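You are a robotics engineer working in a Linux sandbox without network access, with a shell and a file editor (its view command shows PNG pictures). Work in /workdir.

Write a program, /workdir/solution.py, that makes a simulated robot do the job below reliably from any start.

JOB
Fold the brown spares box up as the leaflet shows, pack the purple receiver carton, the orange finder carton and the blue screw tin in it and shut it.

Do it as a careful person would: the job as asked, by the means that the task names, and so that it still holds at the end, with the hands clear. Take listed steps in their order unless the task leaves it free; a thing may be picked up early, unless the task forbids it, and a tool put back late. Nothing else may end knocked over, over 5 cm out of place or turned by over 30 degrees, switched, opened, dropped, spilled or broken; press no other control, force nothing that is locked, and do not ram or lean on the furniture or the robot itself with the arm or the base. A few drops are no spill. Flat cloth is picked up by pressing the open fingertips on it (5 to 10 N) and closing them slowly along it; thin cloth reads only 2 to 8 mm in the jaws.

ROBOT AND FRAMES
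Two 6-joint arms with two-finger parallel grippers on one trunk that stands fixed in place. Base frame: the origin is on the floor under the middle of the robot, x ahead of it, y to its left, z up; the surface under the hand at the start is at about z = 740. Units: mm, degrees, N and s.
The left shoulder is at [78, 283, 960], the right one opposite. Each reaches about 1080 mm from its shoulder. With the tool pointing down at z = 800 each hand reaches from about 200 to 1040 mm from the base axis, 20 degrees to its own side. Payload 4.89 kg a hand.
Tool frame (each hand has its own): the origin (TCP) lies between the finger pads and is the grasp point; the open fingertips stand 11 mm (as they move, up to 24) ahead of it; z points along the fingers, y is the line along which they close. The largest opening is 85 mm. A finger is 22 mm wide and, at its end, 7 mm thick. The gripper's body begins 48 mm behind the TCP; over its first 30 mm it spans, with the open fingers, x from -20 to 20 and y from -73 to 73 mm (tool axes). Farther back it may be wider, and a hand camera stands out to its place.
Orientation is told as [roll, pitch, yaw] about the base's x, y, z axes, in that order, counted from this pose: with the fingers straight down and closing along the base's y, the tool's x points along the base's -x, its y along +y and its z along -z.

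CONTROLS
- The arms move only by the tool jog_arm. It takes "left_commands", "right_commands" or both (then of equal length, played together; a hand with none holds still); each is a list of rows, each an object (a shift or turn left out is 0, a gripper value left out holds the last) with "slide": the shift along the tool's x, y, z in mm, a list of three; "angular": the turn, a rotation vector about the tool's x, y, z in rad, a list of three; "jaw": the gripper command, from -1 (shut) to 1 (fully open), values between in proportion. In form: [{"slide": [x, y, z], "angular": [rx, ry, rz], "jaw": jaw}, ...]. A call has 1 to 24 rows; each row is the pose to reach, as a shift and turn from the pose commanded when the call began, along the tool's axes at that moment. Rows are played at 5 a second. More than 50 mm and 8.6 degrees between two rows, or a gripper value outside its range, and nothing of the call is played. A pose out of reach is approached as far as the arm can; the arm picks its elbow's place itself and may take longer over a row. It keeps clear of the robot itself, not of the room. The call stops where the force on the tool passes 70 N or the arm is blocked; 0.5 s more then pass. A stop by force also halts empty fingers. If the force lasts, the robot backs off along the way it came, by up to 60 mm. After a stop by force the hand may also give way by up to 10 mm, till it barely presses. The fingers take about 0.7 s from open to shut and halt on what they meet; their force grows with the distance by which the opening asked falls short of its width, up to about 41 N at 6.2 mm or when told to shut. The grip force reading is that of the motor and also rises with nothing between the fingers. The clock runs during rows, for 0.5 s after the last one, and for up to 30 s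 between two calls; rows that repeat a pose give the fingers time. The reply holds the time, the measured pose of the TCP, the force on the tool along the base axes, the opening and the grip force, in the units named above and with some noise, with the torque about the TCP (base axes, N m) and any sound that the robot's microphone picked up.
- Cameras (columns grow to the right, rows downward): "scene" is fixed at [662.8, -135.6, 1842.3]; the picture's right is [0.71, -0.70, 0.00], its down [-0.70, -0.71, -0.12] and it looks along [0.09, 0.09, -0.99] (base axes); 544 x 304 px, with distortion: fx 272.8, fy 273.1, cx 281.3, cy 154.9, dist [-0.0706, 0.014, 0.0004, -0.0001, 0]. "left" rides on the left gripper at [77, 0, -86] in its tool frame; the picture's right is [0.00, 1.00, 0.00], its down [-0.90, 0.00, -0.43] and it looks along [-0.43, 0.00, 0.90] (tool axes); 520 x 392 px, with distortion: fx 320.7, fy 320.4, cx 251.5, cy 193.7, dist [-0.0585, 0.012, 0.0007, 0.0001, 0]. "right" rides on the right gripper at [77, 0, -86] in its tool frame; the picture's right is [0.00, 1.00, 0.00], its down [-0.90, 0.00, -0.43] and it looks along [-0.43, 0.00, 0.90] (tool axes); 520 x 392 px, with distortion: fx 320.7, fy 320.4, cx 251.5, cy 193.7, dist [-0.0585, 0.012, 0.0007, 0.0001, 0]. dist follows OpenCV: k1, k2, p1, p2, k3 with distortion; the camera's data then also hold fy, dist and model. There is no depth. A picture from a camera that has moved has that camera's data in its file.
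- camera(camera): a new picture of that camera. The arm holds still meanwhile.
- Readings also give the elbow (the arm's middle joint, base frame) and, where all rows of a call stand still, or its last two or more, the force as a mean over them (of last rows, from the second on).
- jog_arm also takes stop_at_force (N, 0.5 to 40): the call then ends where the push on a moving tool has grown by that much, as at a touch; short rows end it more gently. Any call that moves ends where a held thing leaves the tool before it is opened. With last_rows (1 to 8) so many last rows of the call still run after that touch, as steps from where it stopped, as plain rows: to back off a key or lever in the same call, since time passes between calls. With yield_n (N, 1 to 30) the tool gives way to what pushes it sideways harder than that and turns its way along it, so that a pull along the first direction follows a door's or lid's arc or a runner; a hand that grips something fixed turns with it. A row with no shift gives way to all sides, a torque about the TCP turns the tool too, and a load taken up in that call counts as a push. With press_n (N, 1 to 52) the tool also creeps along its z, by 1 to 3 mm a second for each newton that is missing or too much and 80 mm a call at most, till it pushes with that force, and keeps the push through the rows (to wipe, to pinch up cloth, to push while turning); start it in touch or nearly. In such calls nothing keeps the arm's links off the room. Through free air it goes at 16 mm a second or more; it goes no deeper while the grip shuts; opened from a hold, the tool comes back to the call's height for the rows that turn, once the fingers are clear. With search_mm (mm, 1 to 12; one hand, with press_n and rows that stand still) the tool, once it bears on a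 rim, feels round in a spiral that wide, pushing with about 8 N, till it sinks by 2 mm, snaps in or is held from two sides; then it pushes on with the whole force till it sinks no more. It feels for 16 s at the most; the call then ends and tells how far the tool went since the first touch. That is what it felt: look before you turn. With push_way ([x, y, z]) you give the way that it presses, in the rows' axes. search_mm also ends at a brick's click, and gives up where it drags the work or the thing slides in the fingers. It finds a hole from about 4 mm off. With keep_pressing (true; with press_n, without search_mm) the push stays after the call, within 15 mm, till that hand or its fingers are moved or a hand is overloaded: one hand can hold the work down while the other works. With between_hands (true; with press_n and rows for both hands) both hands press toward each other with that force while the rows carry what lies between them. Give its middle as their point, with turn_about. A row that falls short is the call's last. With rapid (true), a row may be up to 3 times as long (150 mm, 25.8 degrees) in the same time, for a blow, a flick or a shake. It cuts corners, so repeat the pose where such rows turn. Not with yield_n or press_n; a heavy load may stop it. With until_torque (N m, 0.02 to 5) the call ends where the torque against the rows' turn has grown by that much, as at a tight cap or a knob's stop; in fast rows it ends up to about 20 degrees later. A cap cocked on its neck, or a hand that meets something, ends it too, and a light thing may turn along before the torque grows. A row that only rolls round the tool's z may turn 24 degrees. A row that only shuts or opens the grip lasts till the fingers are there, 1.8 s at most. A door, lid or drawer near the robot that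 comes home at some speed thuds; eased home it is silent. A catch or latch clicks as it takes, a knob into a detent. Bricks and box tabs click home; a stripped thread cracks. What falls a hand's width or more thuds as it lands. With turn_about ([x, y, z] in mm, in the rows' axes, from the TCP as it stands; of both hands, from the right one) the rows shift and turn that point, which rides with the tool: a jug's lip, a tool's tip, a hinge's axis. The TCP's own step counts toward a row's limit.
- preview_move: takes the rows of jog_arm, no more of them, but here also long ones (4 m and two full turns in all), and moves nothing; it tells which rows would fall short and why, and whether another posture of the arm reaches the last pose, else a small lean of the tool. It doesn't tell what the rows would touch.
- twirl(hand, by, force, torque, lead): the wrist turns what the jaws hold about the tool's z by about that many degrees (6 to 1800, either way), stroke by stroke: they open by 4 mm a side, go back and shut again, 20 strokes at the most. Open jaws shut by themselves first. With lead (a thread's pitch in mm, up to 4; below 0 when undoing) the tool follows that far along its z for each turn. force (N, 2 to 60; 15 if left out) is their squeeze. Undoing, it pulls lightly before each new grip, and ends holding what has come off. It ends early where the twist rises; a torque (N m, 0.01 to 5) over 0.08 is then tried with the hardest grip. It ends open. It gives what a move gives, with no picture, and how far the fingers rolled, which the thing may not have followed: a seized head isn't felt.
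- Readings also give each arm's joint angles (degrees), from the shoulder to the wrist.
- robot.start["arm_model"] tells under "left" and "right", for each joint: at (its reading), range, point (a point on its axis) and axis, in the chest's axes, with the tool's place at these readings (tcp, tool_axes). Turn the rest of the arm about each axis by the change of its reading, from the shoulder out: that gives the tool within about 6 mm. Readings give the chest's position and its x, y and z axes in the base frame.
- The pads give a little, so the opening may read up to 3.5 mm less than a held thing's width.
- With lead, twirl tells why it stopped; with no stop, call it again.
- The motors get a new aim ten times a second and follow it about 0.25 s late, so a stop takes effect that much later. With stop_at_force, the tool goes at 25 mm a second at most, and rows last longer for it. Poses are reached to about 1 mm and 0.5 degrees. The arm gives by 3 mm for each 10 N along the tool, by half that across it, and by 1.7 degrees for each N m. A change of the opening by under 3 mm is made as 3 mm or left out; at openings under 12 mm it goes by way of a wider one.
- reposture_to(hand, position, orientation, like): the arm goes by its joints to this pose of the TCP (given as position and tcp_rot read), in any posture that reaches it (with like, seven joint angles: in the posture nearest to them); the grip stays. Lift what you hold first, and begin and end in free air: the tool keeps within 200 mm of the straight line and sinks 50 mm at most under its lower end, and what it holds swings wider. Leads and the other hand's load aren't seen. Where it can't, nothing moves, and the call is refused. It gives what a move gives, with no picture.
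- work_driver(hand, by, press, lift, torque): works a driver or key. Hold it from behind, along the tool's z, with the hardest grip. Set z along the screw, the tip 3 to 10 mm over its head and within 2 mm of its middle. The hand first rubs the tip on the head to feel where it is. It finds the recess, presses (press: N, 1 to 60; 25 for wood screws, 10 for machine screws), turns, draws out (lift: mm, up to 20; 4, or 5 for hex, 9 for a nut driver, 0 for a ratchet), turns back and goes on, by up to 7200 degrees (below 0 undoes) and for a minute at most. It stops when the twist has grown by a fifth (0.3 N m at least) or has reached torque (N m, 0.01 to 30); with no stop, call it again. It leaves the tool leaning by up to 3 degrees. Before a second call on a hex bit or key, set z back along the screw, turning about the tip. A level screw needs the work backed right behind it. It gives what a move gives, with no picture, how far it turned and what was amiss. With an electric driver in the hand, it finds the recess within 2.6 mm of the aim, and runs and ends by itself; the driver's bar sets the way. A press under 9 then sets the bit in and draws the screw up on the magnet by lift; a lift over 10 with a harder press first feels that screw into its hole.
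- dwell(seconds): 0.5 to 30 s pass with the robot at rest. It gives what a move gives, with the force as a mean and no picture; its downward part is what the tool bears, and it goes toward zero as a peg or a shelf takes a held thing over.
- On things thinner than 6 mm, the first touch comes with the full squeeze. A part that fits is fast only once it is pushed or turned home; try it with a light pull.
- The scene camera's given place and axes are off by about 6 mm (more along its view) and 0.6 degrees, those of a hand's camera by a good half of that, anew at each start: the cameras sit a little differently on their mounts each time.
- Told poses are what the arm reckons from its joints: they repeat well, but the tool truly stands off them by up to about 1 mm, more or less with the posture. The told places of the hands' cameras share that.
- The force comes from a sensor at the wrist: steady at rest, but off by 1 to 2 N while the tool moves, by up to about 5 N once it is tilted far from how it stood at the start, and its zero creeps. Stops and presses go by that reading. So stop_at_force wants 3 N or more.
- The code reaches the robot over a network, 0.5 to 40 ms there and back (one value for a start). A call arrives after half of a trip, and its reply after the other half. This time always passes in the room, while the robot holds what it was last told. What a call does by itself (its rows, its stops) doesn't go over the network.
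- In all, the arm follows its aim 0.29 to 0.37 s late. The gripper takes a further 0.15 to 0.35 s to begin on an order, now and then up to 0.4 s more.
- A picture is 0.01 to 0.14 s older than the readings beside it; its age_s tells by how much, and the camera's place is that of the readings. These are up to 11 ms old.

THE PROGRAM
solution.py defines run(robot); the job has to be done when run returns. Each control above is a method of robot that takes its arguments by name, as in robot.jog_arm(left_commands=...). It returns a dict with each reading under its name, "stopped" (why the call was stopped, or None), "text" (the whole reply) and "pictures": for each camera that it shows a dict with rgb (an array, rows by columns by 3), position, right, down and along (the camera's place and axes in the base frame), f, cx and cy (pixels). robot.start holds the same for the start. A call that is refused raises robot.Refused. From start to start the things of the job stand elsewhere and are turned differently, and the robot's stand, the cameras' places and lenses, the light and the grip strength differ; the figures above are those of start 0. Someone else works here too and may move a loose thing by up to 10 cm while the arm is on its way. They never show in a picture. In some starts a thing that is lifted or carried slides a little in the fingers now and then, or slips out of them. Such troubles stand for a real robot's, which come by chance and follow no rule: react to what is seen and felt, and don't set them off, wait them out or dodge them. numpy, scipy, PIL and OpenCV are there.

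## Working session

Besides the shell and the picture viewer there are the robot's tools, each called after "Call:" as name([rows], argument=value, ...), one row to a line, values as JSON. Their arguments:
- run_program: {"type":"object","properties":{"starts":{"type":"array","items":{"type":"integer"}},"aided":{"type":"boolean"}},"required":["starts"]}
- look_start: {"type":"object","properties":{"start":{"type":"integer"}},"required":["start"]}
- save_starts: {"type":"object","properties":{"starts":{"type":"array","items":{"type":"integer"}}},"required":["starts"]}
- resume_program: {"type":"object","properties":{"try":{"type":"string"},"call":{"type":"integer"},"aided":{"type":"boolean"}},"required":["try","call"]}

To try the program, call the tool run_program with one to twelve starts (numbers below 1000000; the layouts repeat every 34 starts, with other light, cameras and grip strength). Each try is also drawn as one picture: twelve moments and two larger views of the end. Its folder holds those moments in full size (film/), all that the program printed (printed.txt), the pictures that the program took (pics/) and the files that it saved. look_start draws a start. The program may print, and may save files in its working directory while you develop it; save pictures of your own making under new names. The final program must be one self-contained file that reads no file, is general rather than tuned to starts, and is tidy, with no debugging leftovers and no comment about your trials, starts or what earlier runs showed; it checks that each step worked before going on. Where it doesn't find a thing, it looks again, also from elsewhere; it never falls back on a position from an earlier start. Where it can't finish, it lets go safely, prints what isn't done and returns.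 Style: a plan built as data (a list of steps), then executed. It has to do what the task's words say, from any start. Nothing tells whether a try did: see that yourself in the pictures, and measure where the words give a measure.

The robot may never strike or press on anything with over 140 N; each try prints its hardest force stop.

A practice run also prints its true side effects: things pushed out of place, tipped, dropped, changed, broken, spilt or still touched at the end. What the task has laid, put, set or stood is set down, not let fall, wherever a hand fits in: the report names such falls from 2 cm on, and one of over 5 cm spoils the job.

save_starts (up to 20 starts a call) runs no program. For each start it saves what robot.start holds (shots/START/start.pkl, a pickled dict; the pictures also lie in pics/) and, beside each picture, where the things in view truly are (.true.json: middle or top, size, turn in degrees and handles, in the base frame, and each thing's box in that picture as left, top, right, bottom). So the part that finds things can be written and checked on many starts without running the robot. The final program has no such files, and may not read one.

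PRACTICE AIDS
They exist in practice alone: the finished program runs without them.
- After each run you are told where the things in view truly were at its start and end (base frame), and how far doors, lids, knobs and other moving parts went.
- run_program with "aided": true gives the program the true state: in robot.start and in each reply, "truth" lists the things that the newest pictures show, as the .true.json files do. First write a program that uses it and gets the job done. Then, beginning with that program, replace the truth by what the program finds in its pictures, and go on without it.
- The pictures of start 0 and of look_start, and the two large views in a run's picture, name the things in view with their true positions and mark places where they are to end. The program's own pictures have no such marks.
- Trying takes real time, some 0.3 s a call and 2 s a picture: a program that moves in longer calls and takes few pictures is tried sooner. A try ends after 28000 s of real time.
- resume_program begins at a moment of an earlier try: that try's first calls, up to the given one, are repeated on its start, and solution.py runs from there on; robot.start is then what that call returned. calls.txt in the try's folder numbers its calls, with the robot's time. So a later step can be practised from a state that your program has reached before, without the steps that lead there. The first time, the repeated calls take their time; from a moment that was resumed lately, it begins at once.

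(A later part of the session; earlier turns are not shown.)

View /tmp/all0.png

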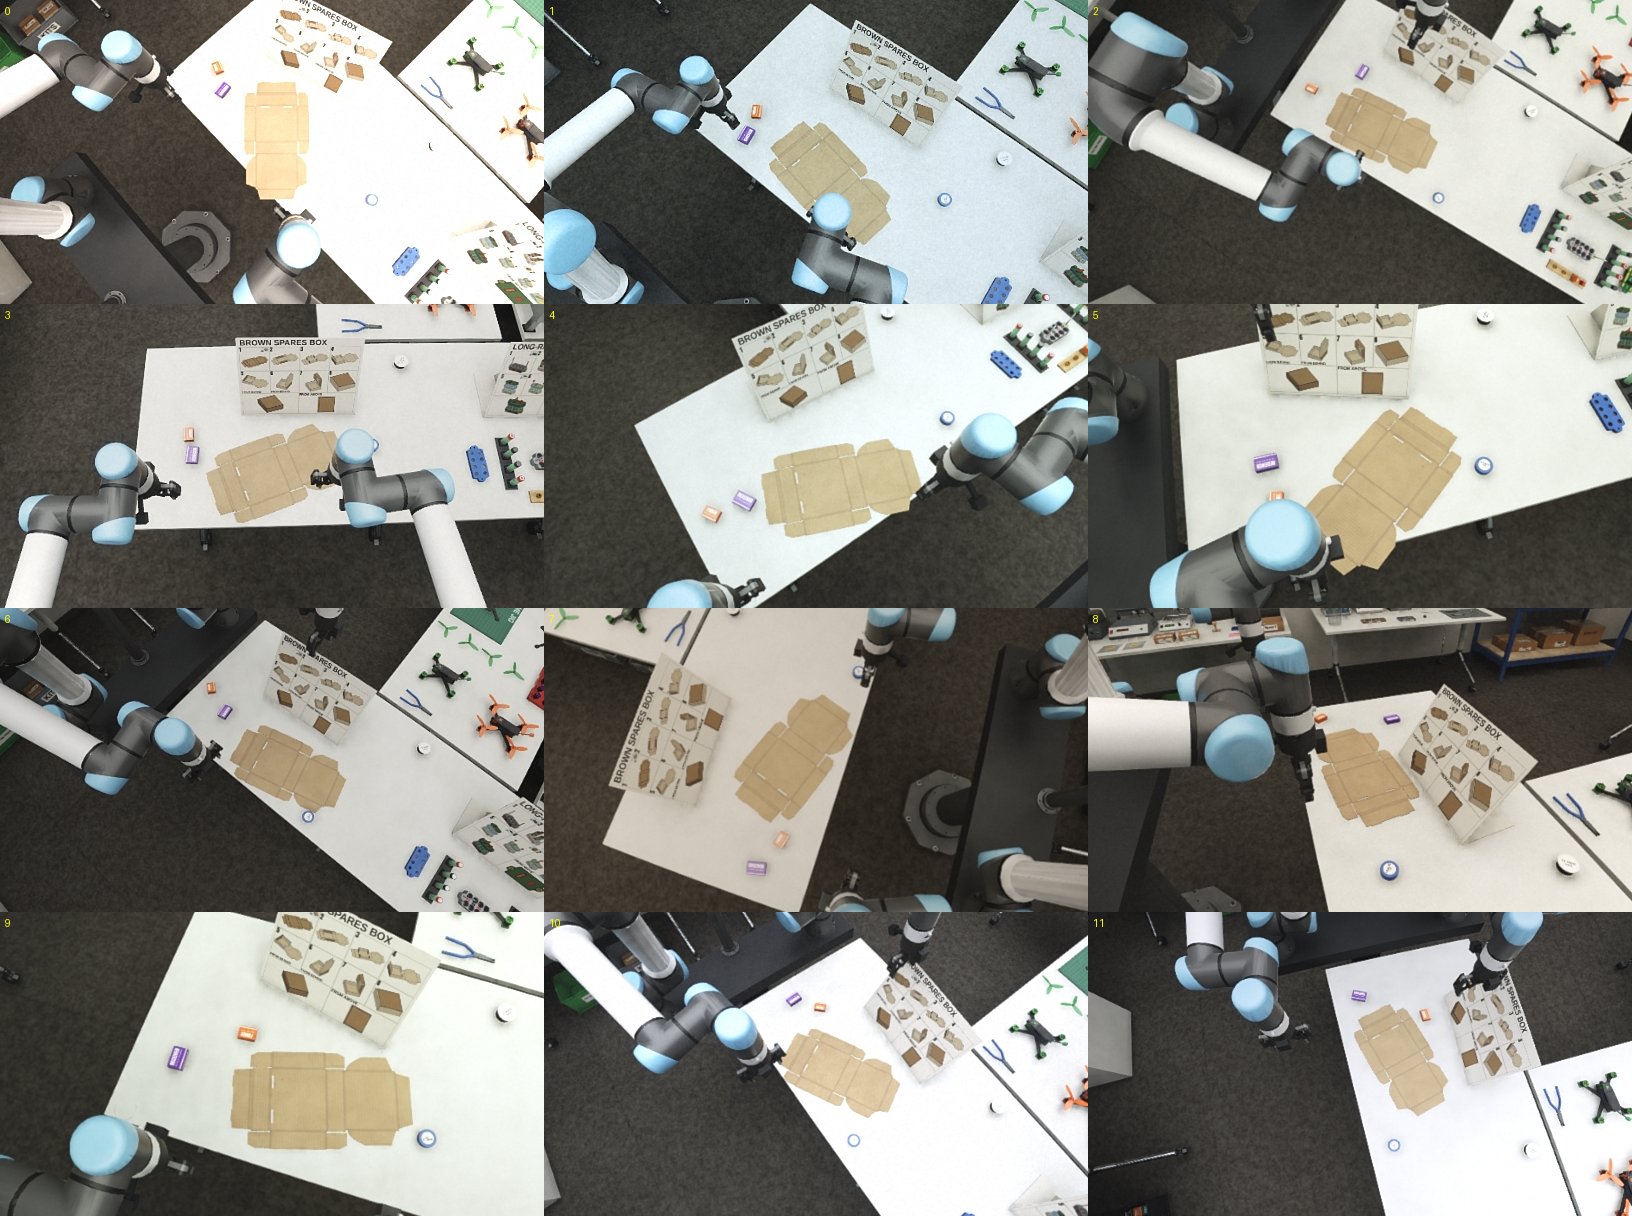

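View /tmp/all1.png

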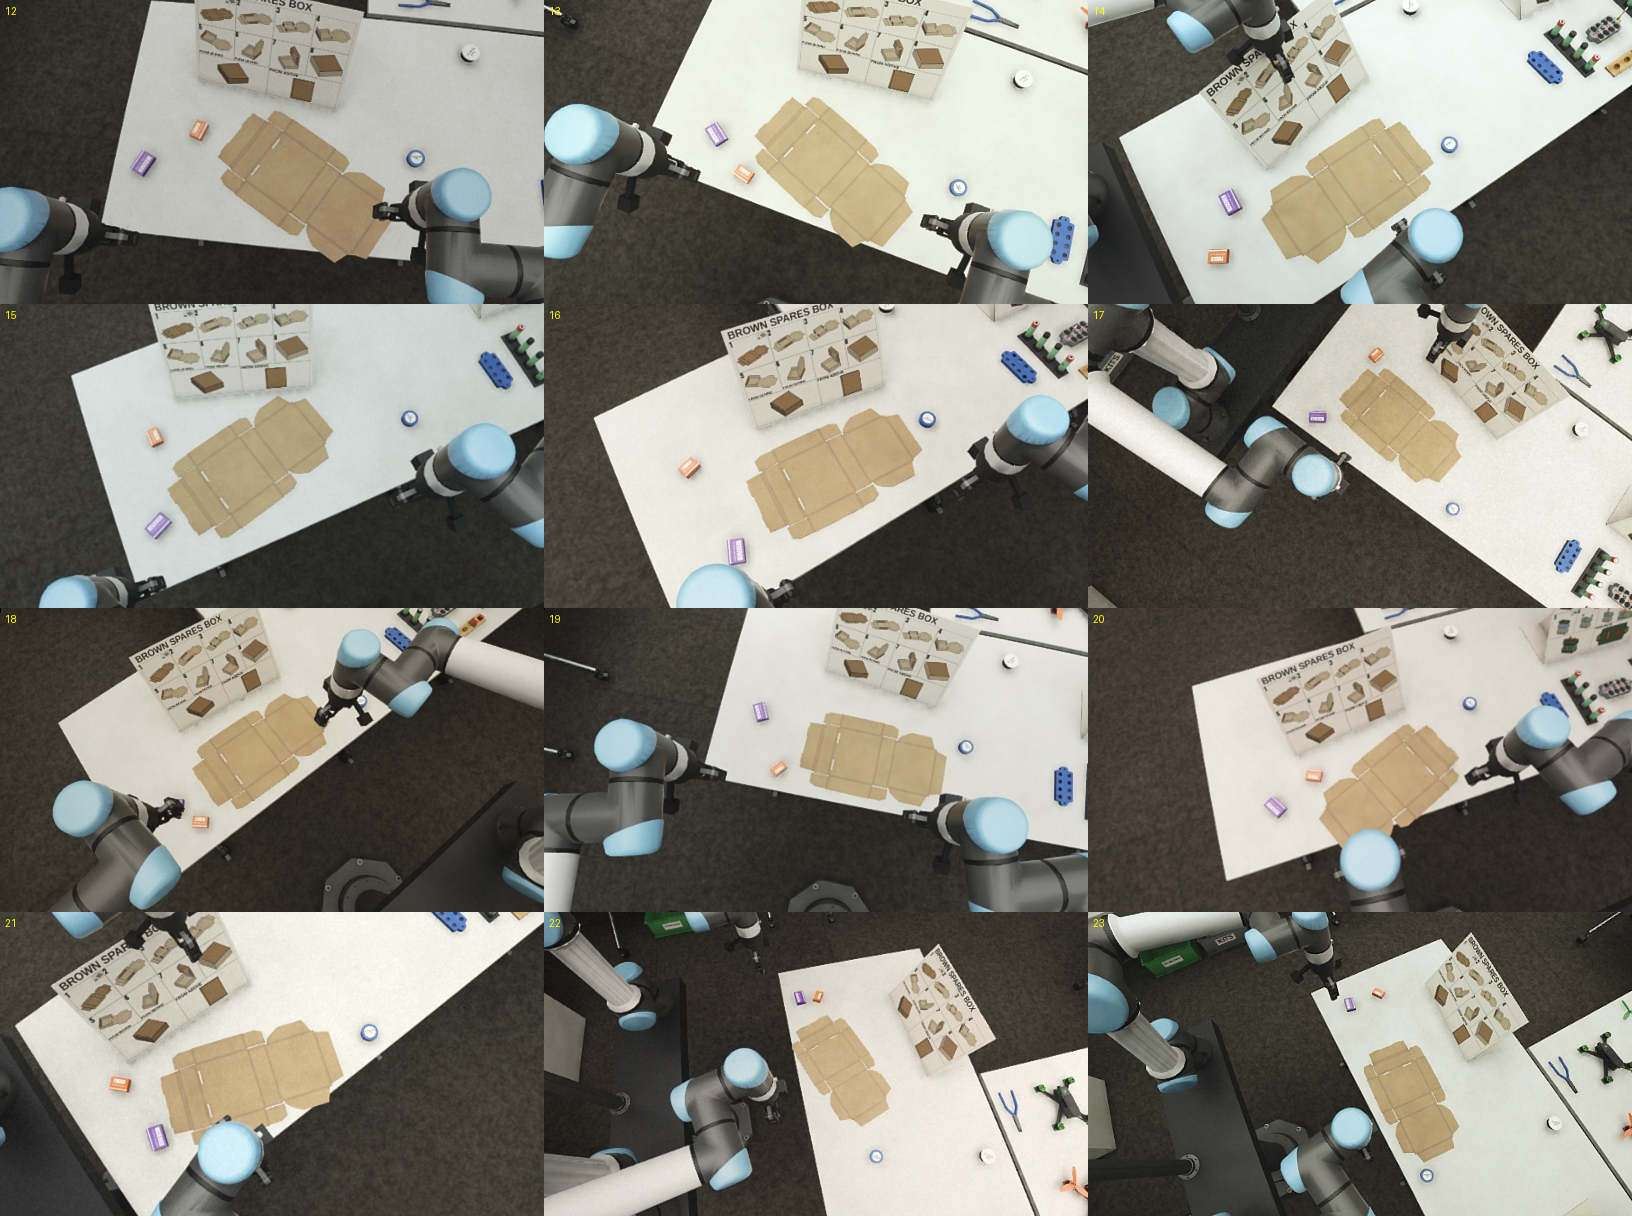

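View /tmp/all2.png

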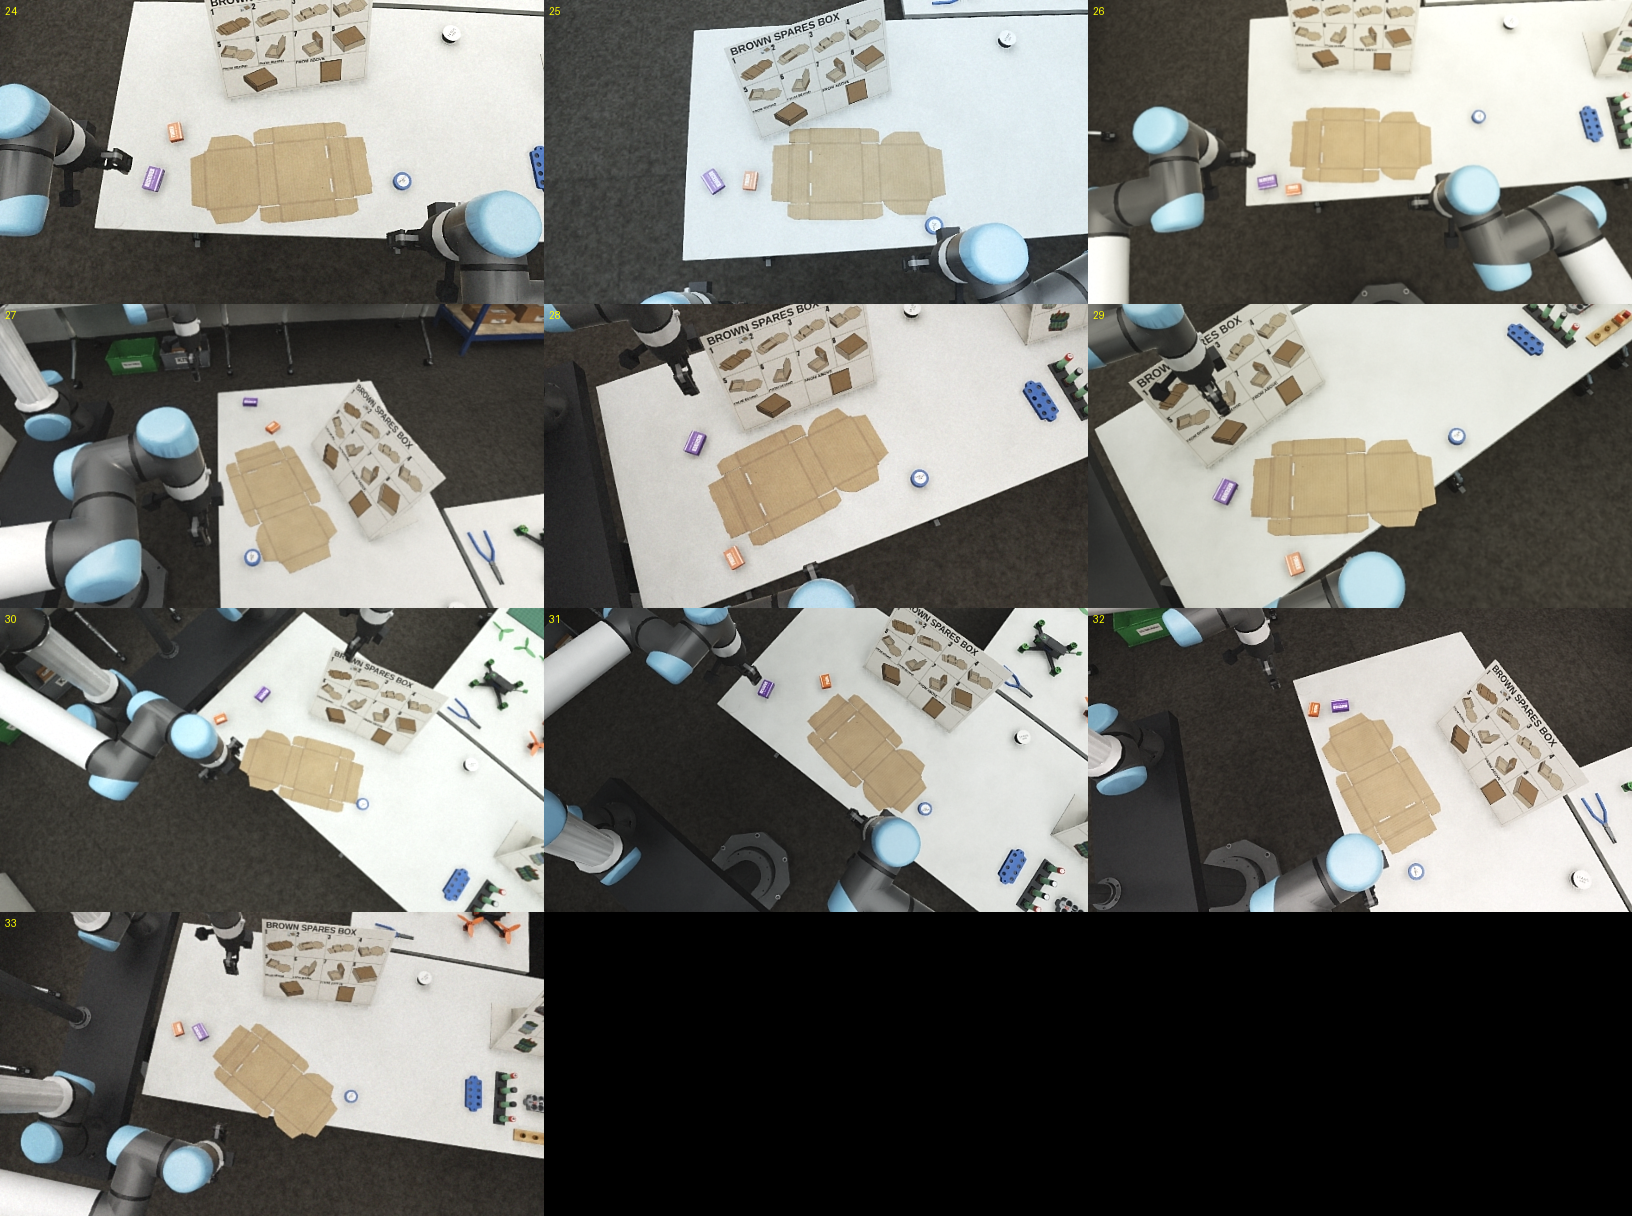

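```bash
mkdir -p /workdir/dev; cd /workdir; cat > dev/base.py <<'E'
import math, time
import numpy as np
import cv2
from scipy.spatial.transform import Rotation as Rot

R0 = np.diag([-1.0, 1.0, -1.0])
def rpy(r, p, y):
    return Rot.from_euler('xyz', [r, p, y], degrees=True).as_matrix() @ R0
def to_rpy(R):
    return Rot.from_matrix(R @ R0).as_euler('xyz', degrees=True)

class Rig:
    def __init__(s, robot):
        s.robot = robot; s.last = robot.start; s.cmd = {}
        for h in ('left', 'right'): s.sync(h)
    def pose(s, h):
        return np.array(s.last[h + '_position'], float), rpy(*s.last[h + '_tcp_rot'])
    def sync(s, h): s.cmd[h] = s.pose(h)
    def go(s, h, p, R, jaw=None, step=40, ang=7, **kw):
        p0, Ra = s.cmd[h]; p = np.array(p, float)
        rv = Rot.from_matrix(Ra.T @ R).as_rotvec()
        n = max(1, int(math.ceil(max(np.linalg.norm(p - p0) / step, np.degrees(np.linalg.norm(rv)) / ang))))
        P = [(p0 + (p - p0) * k / n, Ra @ Rot.from_rotvec(rv * k / n).as_matrix()) for k in range(1, n + 1)]
        for i in range(0, n, 24):
            q0, Q0 = s.cmd[h]; rows = []
            for q, Q in P[i:i + 24]:
                row = {'slide': (Q0.T @ (q - q0)).tolist(), 'angular': Rot.from_matrix(Q0.T @ Q).as_rotvec().tolist()}
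                if jaw is not None: row['jaw'] = jaw
                rows.append(row)
            s.last = s.robot.jog_arm(**{h + '_commands': rows}, **kw)
            s.cmd[h] = P[i:i + 24][-1]
            if s.last['stopped']:
                print('stopped', s.last['stopped']); s.sync(h); break
        return s.last
E
cat dev/base.py > solution.py; cat >> solution.py <<'E'
def run(robot):
    g = Rig(robot)
    print([m for m in dir(robot) if not m.startswith('_')])
    for t in robot.start['truth']: print(t)
    r = g.go('right', [615,-400,1070], rpy(0,0,0))
    print(r['text']); print(r.keys(), r['pictures'].keys())
    g.go('left', [700,150,1000], rpy(0,-35,0), jaw=1)
    r=robot.camera(camera='left'); print(r['text']); print(r.keys())
    print([t for t in r['truth'] if 'leaf' in t['name']])
    for y,z in ((60,930),(-50,930),(160,930),(60,860),(-50,860),(160,860)):
        r=g.go('left', [1010,y,z], rpy(0,-35,0))
        print(r['text'])
        robot.camera(camera='left')
E
```

```text
(no output)
```

Call:
look_start(start=3)

```text
time: 0.0
left_position: [643.3, 270.9, 1061.3]
left_tcp_rot: [0.0, 0.0, 0.0]
left_wrist_force: [0.0, 0.0, 0.0]
left_wrist_torque: [0.0, 0.0, 0.0]
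left_opening: 85.1
left_grasp_force: 0.1
left_joint angles: [1.5, 13.7, 0.0, 86.5, 100.2, 90.0, 1.4]
left_elbow: [161.2, 409.9, 1373.1]
right_position: [666.7, -208.9, 1046.5]
right_tcp_rot: [0.0, 0.0, -0.1]
right_wrist_force: [0.0, 0.0, 0.0]
right_wrist_torque: [0.0, 0.0, 0.0]
right_opening: 85.1
right_grasp_force: 0.2
right_joint angles: [7.2, 19.7, 0.0, 80.9, 100.5, 90.0, 7.2]
right_elbow: [201.0, -395.1, 1359.9]
chest position: [-0.0, 0.0, 960.1]
chest axes: [[1.0, -0.0004, 0.0], [0.0004, 1.0, 0.0], [0.0, 0.0, 1.0]]
pictures: runs/003_start3/pics/000_scene.png, runs/003_start3/pics/000_right.png, runs/003_start3/pics/000_left.png
```

```bash
cd /workdir; cat dev/base.py > solution.py; cat >> solution.py <<'E'
def run(robot):
    g = Rig(robot)
    print([m for m in dir(robot) if not m.startswith('_')])
    r = g.go('right', [615,-400,1070], rpy(0,0,0))
    print(r['text']); print(r.keys(), r['pictures'].keys())
    g.go('left', [800,0,1060], rpy(0,-20,0), jaw=1)
    r=robot.camera(camera='left'); print(r['text']); print(r.keys())
    L=[t for t in r['truth'] if 'leaf' in t['name']]
    print(L)
    c=np.array(L[0]['centre']) if L else np.array([1130,-50,873.])
    n=np.array([-0.81,0,0.59]); up=np.array([0.59,0,0.81])
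    R=rpy(0,-20,0)
    for v,u in ((75,150),(75,50),(75,-50),(75,-150),(0,-150),(0,-50),(0,50),(0,150)):
        cam=c+up*v+np.array([0,u,0])+n*150
        p=cam-R@np.array([77,0,-86])
        r=g.go('left', p, R)
        print(p, r['left_position'])
        robot.camera(camera='left')
    g.go('left', [900,0,1060], rpy(0,-20,0), jaw=1)
    R=rpy(0,25.5,0)
    for y in (100,0,-100,-200):
        cam=np.array([830,y,1020])
        r=g.go('left', cam-R@np.array([77,0,-86]), R)
        robot.camera(camera='left')
E
```

```text
(no output)
```

Call:
run_program(starts=[3], aided=true)

```text
start 3: the program ran to its end; ended at 22 s after 28 calls; force stops 0; side effects: none; picture: runs/004_start3/film.png
truly, at the start (base frame, mm): brown spares box middle [786.0, 7.0, 741.0], turned -161.0 degrees; purple receiver carton middle [869.0, 251.0, 749.0], turned 176.0 degrees; brown spares box inside top [786.0, 6.0, 743.0], turned -161.0 degrees; orange finder carton middle [948.0, 268.0, 749.0], turned -176.0 degrees; blue screw tin middle [888.0, -392.0, 749.0], turned 103.0 degrees; brown spares box right lid wing middle [757.0, -214.0, 741.0], turned to 0.0 degrees (shut 90.0, open 0.0); brown spares box right back ear middle [715.0, -124.0, 741.0], turned to 0.0 degrees (shut 90.0, open 0.0); brown spares box inner wall middle [734.0, 154.0, 741.0], turned to 0.0 degrees (shut 90.0, open 0.0); brown spares box right side middle [681.0, -30.0, 741.0], turned to 0.0 degrees (shut 90.0, open 0.0); brown spares box lid middle [851.0, -178.0, 741.0], turned to 0.0 degrees (shut 90.0, open 0.0); brown spares box back wall middle [819.0, -88.0, 741.0], turned to -0.0 degrees (shut 90.0, open 0.0); brown spares box wall top middle [743.0, 128.0, 741.0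], turned to -0.0 degrees (shut 90.0, open 0.0); brown spares box lid flap middle [881.0, -264.0, 741.0], turned to 0.0 degrees (shut 90.0, open 0.0); brown spares box front wall middle [752.0, 102.0, 741.0], turned to -0.0 degrees (shut 90.0, open 0.0); brown spares box right front ear middle [647.0, 67.0, 741.0], turned to -0.0 degrees (shut 90.0, open 0.0); brown spares box left front ear middle [856.0, 141.0, 741.0], turned to -0.0 degrees (shut 90.0, open 0.0)
truly, at the end (base frame, mm): brown spares box middle [786.0, 7.0, 741.0], turned -161.0 degrees; brown spares box inside top [786.0, 6.0, 743.0], turned -161.0 degrees; orange finder carton middle [948.0, 268.0, 749.0], turned -176.0 degrees; blue screw tin middle [888.0, -392.0, 749.0], turned 103.0 degrees; brown spares box right front ear middle [647.0, 67.0, 741.0], turned to -0.0 degrees (shut 90.0, open 0.0); brown spares box right side middle [681.0, -30.0, 741.0], turned to 0.0 degrees (shut 90.0, open 0.0); brown spares box front wall middle [752.0, 102.0, 741.0], turned to -0.0 degrees (shut 90.0, open 0.0); brown spares box wall top middle [743.0, 128.0, 741.0], turned to -0.0 degrees (shut 90.0, open 0.0); brown spares box inner wall middle [734.0, 154.0, 741.0], turned to 0.0 degrees (shut 90.0, open 0.0); brown spares box right back ear middle [715.0, -124.0, 741.0], turned to 0.0 degrees (shut 90.0, open 0.0); brown spares box back wall middle [819.0, -88.0, 741.0], turned to -0.0 degrees (shut 90.0, open 0.0); brown spares box left front ear middle [856.0, 141.0, 741.0], turned to -0.0 degrees (shut 90.0, open 0.0); brown spares box left side middle [890.0, 44.0, 741.0], turned to 0.0 degrees (shut 90.0, open 0.0); brown spares box right lid wing middle [757.0, -214.0, 741.0], turned to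 0.0 degrees (shut 90.0, open 0.0); brown spares box lid middle [851.0, -178.0, 741.0], turned to 0.0 degrees (shut 90.0, open 0.0); brown spares box left back ear middle [923.0, -50.0, 741.0], turned to 0.0 degrees (shut 90.0, open 0.0)
truly, parts that move: brown spares box right lid wing turns from 90 (shut) to 0 (open) degrees: 0 at the start, 0 to 0 on the way, 0 at the end; brown spares box right back ear turns from 90 (shut) to 0 (open) degrees: 0 at the start, 0 to 0 on the way, 0 at the end; brown spares box inner wall turns from 90 (shut) to 0 (open) degrees: 0 at the start, 0 to 0 on the way, 0 at the end; brown spares box right side turns from 90 (shut) to 0 (open) degrees: 0 at the start, 0 to 0 on the way, 0 at the end; brown spares box lid turns from 90 (shut) to 0 (open) degrees: 0 at the start, 0 to 0 on the way, 0 at the end; brown spares box back wall turns from 90 (shut) to 0 (open) degrees: -0 at the start, -0 to -0 on the way, -0 at the end; brown spares box wall top turns from 90 (shut) to 0 (open) degrees: -0 at the start, -0 to -0 on the way, -0 at the end; brown spares box lid flap turns from 90 (shut) to 0 (open) degrees: 0 at the start, 0 to 0 on the way, 0 at the end
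['Refused', 'start']
time: 1.7
left_position: [643.3, 271.3, 1061.3]
left_tcp_rot: [0.0, 0.0, -0.1]
left_wrist_force: [-0.4, -0.1, 0.1]
left_wrist_torque: [0.02, -0.07, 0.0]
left_opening: 85.1
left_grasp_force: 0.0
left_joint angles: [1.4, 13.7, 0.0, 86.5, 100.3, 90.0, 1.4]
left_elbow: [161.2, 409.9, 1373.1]
right_position: [614.5, -400.1, 1070.1]
right_tcp_rot: [0.2, -0.1, -0.1]
right_wrist_force: [0.1, 0.6, 0.1]
right_wrist_torque: [-0.09, 0.03, 0.01]
right_opening: 85.1
right_grasp_force: 0.0
right_joint angles: [-12.0, 7.1, 0.0, 93.2, 100.3, 89.8, -11.9]
right_elbow: [112.9, -424.0, 1382.2]
right joints allow a turn about the tool's z of: [180.0, -160.0]
chest position: [-0.0, 0.0, 960.1]
chest axes: [[1.0, -0.0001, 0.0], [0.0001, 1.0, 0.0], [0.0, 0.0, 1.0]]
dict_keys(['stopped', 'text', 'time', 'left_position', 'left_tcp_rot', 'left_wrist_force', 'left_wrist_torque', 'left_opening', 'left_grasp_force', 'left_joint angles', 'left_elbow', 'right_position', 'right_tcp_rot', 'right_wrist_force', 'right_wrist_torque', 'right_opening', 'right_grasp_force', 'right_joint angles', 'right_elbow', "right joints allow a turn about the tool's z of", 'chest position', 'chest axes', 'truth', 'pictures']) dict_keys([])
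taken
dict_keys(['stopped', 'text', 'taken', 'truth', 'pictures'])
[]
[1154.52006413  100.          967.77198565] [936.7, 39.5, 1024.0]
[1154.52006413    0.          967.77198565] [935.5, 35.0, 1023.1]
[1154.52006413 -100.          967.77198565] [934.7, 29.9, 1022.1]
[1154.52006413 -200.          967.77198565] [933.3, 24.7, 1022.5]
[1110.27006413 -200.          907.02198565] [889.9, 24.1, 961.9]
[1110.27006413 -100.          907.02198565] [890.6, 124.5, 961.1]
[1110.27006413    0.          907.02198565] [890.7, 224.8, 959.6]
[1110.27006413  100.          907.02198565] [890.1, 324.5, 959.1]
```

```bash
cd /workdir; ls runs/004_start3 runs/004_start3/pics; cat runs/004_start3/calls.txt | cut -c1-300; cat > dev/mont.py <<'E'
import sys
from PIL import Image, ImageDraw
import os
out=sys.argv[1]; cols=int(sys.argv[2]); sc=float(sys.argv[3]); fs=sys.argv[4:]
ims=[Image.open(f).convert('RGB') for f in fs]
ims=[i.resize((int(i.width*sc),int(i.height*sc)),Image.LANCZOS) for i in ims]
w=max(i.width for i in ims);h=max(i.height for i in ims)
W=Image.new('RGB',(w*cols,h*((len(ims)+cols-1)//cols)))
for k,(i,f) in enumerate(zip(ims,fs)):
    ImageDraw.Draw(i).text((3,3),os.path.basename(f),fill=(255,0,255)); W.paste(i,((k%cols)*w,(k//cols)*h))
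W.save(out)
E
python3 dev/mont.py /tmp/m.png 3 1 $(ls runs/004_start3/pics/*left.png | tail -12)
```

```text
runs/004_start3:
calls.txt
film
film.png
pics
printed.txt
solution.py

runs/004_start3/pics:
000_left.json
000_left.png
000_right.json
000_right.png
000_scene.json
000_scene.png
003_left.json
003_left.png
006_left.json
006_left.png
008_left.json
008_left.png
010_left.json
010_left.png
012_left.json
012_left.png
014_left.json
014_left.png
017_left.json
017_left.png
019_left.json
019_left.png
021_left.json
021_left.png
025_left.json
025_left.png
027_left.json
027_left.png
029_left.json
029_left.png
031_left.json
031_left.png
1 1.7 s jog_arm
2 4.3 s jog_arm
3 4.3 s camera
4 6.1 s jog_arm
5 6.1 s camera
6 7.0 s jog_arm
7 7.0 s camera
8 7.9 s jog_arm
9 8.0 s camera
10 8.8 s jog_arm
11 8.9 s camera
12 10.1 s jog_arm
13 10.2 s camera
14 11.4 s jog_arm
15 11.5 s camera
16 12.8 s jog_arm
17 12.8 s camera
18 14.1 s jog_arm
19 14.1 s camera
20 16.2 s jog_arm
21 18.2 s jog_arm
22 18.3 s camera
23 19.6 s jog_arm
24 19.6 s camera
25 20.9 s jog_arm
26 20.9 s camera
27 22.2 s jog_arm
28 22.2 s camera
```

View /tmp/m.png

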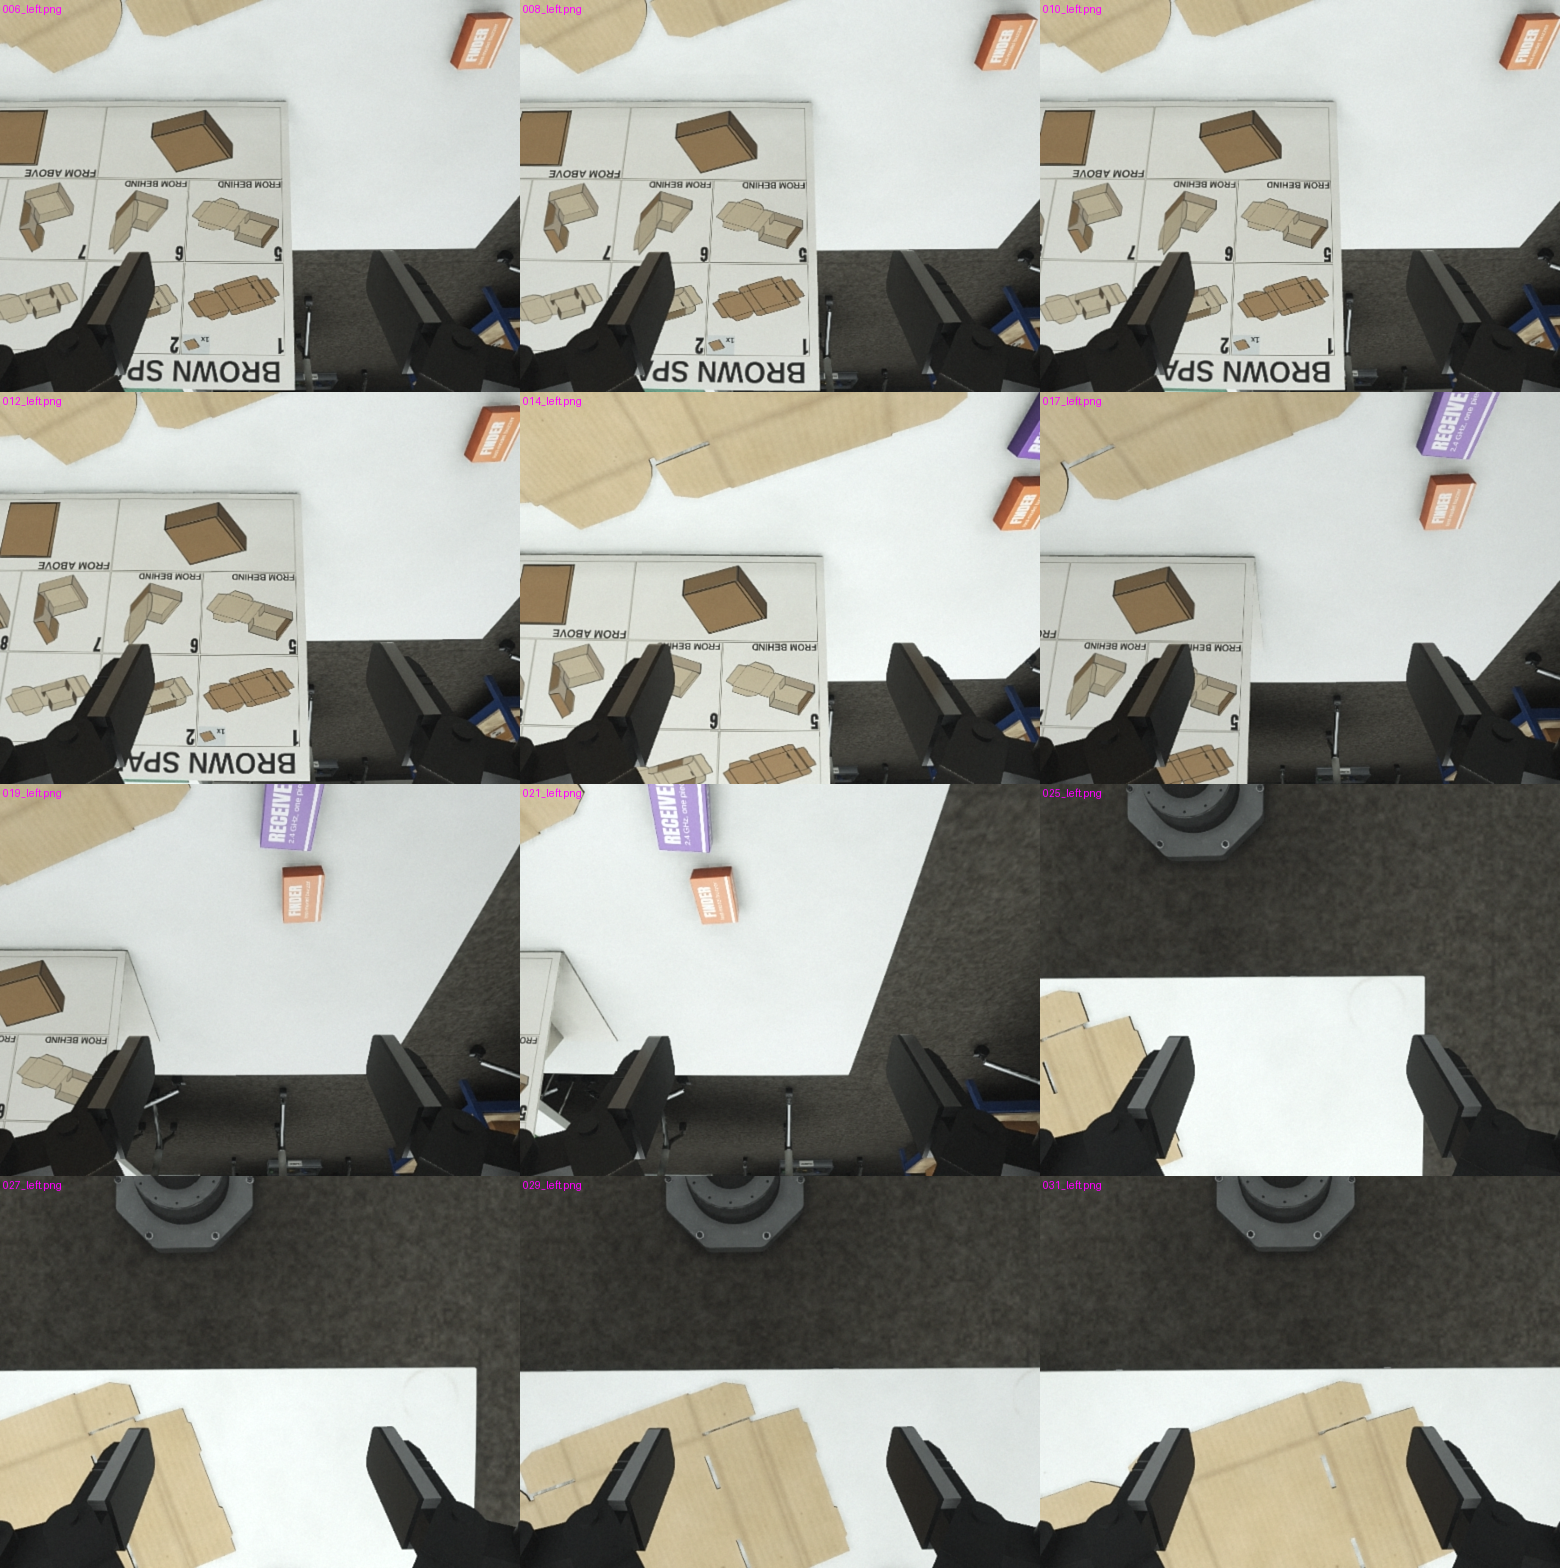

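```bash
cd /workdir; cat dev/base.py > solution.py; cat >> solution.py <<'E'
def run(robot):
    g = Rig(robot)
    p,R=g.pose('left'); print(p)
    g.go('left', [p[0],p[1],1150], R)
    g.go('left', [450,650,1150], R)
    c=np.array([608,278,873.])
    Z=Rot.from_euler('z',95,degrees=True).as_matrix()
    n=Z@np.array([-0.81,0,0.59]); up=Z@np.array([0.59,0,0.81]); lat=Z@np.array([0,1,0.])
    R=rpy(0,-35,95)
    g.go('right',[600,-100,1000],R,jaw=1)
    for v,u in ((75,150),(75,50),(75,-50),(75,-150),(0,-150),(0,-50),(0,50),(0,150)):
        cam=c+up*(v+5)+lat*u+n*150
        p=cam-R@np.array([77,0,-86])
        r=g.go('right', p, R)
        print(p, r['right_position'])
        robot.camera(camera='right')
E
```

```text
(no output)
```

Call:
run_program(starts=[29], aided=true)

```text
start 29: the program ran to its end; ended at 21 s after 19 calls; force stops 0; side effects: none; picture: runs/005_start29/film.png
truly, at the start (base frame, mm): brown spares box middle [633.0, -54.0, 741.0], turned -124.0 degrees; purple receiver carton middle [419.0, 75.0, 749.0], turned -147.0 degrees; brown spares box inside top [635.0, -55.0, 743.0], turned -124.0 degrees; orange finder carton middle [469.0, -193.0, 749.0], turned -105.0 degrees; blue screw tin middle [1020.0, -167.0, 749.0], turned -179.0 degrees; leaflet middle [608.0, 278.0, 873.0], turned 5.0 degrees; brown spares box left front ear middle [609.0, 95.0, 741.0], turned to -0.0 degrees (shut 90.0, open 0.0); brown spares box inner wall middle [504.0, 32.0, 741.0], turned to 0.0 degrees (shut 90.0, open 0.0); brown spares box wall top middle [527.0, 17.0, 741.0], turned to -0.0 degrees (shut 90.0, open 0.0); brown spares box front wall middle [549.0, 2.0, 741.0], turned to -0.0 degrees (shut 90.0,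 open 0.0); brown spares box right back ear middle [655.0, -202.0, 741.0], turned to 0.0 degrees (shut 90.0, open 0.0); brown spares box right lid wing middle [743.0, -248.0, 741.0], turned to 0.0 degrees (shut 90.0, open 0.0); brown spares box left side middle [695.0, 38.0, 741.0], turned to 0.0 degrees (shut 90.0, open 0.0); brown spares box right side middle [572.0, -146.0, 741.0], turned to 0.0 degrees (shut 90.0, open 0.0); brown spares box right front ear middle [486.0, -89.0, 741.0], turned to -0.0 degrees (shut 90.0, open 0.0); brown spares box back wall middle [717.0, -110.0, 741.0], turned to -0.0 degrees (shut 90.0, open 0.0)
truly, at the end (base frame, mm): brown spares box middle [633.0, -54.0, 741.0], turned -124.0 degrees; purple receiver carton middle [419.0, 75.0, 749.0], turned -147.0 degrees; brown spares box inside top [635.0, -55.0, 743.0], turned -124.0 degrees; orange finder carton middle [469.0, -193.0, 749.0], turned -105.0 degrees; blue screw tin middle [1020.0, -167.0, 749.0], turned -179.0 degrees; leaflet middle [608.0, 282.0, 873.0], turned 4.0 degrees; brown spares box inner wall middle [504.0, 32.0, 741.0], turned to 0.0 degrees (shut 90.0, open 0.0); brown spares box left front ear middle [609.0, 95.0, 741.0], turned to -0.0 degrees (shut 90.0, open 0.0); brown spares box wall top middle [527.0, 17.0, 741.0], turned to -0.0 degrees (shut 90.0, open 0.0); brown spares box front wall middle [549.0, 2.0, 741.0], turned to -0.0 degrees (shut 90.0, open 0.0); brown spares box right front ear middle [486.0, -89.0, 741.0], turned to -0.0 degrees (shut 90.0, open 0.0); brown spares box left side middle [695.0, 38.0, 741.0], turned to 0.0 degrees (shut 90.0, open 0.0)
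truly, parts that move: brown spares box left front ear turns from 90 (shut) to 0 (open) degrees: -0 at the start, -0 to -0 on the way, -0 at the end; brown spares box inner wall turns from 90 (shut) to 0 (open) degrees: 0 at the start, 0 to 0 on the way, 0 at the end; brown spares box wall top turns from 90 (shut) to 0 (open) degrees: -0 at the start, -0 to -0 on the way, -0 at the end; brown spares box front wall turns from 90 (shut) to 0 (open) degrees: -0 at the start, -0 to -0 on the way, -0 at the end; brown spares box right back ear turns from 90 (shut) to 0 (open) degrees: 0 at the start, 0 to 0 on the way, 0 at the end; brown spares box right lid wing turns from 90 (shut) to 0 (open) degrees: 0 at the start, 0 to 0 on the way, 0 at the end; brown spares box left side turns from 90 (shut) to 0 (open) degrees: 0 at the start, 0 to 0 on the way, 0 at the end; brown spares box right side turns from 90 (shut) to 0 (open) degrees: 0 at the start, 0 to 0 on the way, 0 at the end
[ 538.9  154.1 1014.2]
[ 455.24996269  302.88392884 1000.01830979] [456.1, 302.3, 1000.4]
[ 554.8694325   311.59950312 1000.01830979] [554.4, 311.5, 1000.5]
[ 654.48890231  320.31507739 1000.01830979] [653.9, 320.7, 1000.6]
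[ 754.10837212  329.03065167 1000.01830979] [708.2, 324.3, 999.8]
[757.96501373 284.94903628 939.26830979] [712.0, 280.4, 939.5]
[658.34554393 276.233462   939.26830979] [612.6, 271.3, 939.1]
[558.72607412 267.51788773 939.26830979] [513.5, 263.2, 938.3]
[459.10660431 258.80231345 939.26830979] [413.4, 255.2, 938.3]
```

```bash
cd /workdir; python3 - <<'E'
from PIL import Image
import glob
fs=sorted(glob.glob('runs/005_start29/pics/*right.png'))[1:]
print(fs)
W=Image.new('RGB',(1560,1176))
for k,i in enumerate([0,2,3,6]):
    W.paste(Image.open(fs[i]).rotate(180).resize((780,588),Image.LANCZOS),((k%2)*780,(k//2)*588))
W.save('/tmp/m.png')
W=Image.new('RGB',(1560,1176))
for k,i in enumerate([1,4,5,7]):
    W.paste(Image.open(fs[i]).rotate(180).resize((780,588),Image.LANCZOS),((k%2)*780,(k//2)*588))
W.save('/tmp/m2.png')
E
```

```text
['runs/005_start29/pics/006_right.png', 'runs/005_start29/pics/009_right.png', 'runs/005_start29/pics/011_right.png', 'runs/005_start29/pics/013_right.png', 'runs/005_start29/pics/015_right.png', 'runs/005_start29/pics/017_right.png', 'runs/005_start29/pics/020_right.png', 'runs/005_start29/pics/022_right.png']
```

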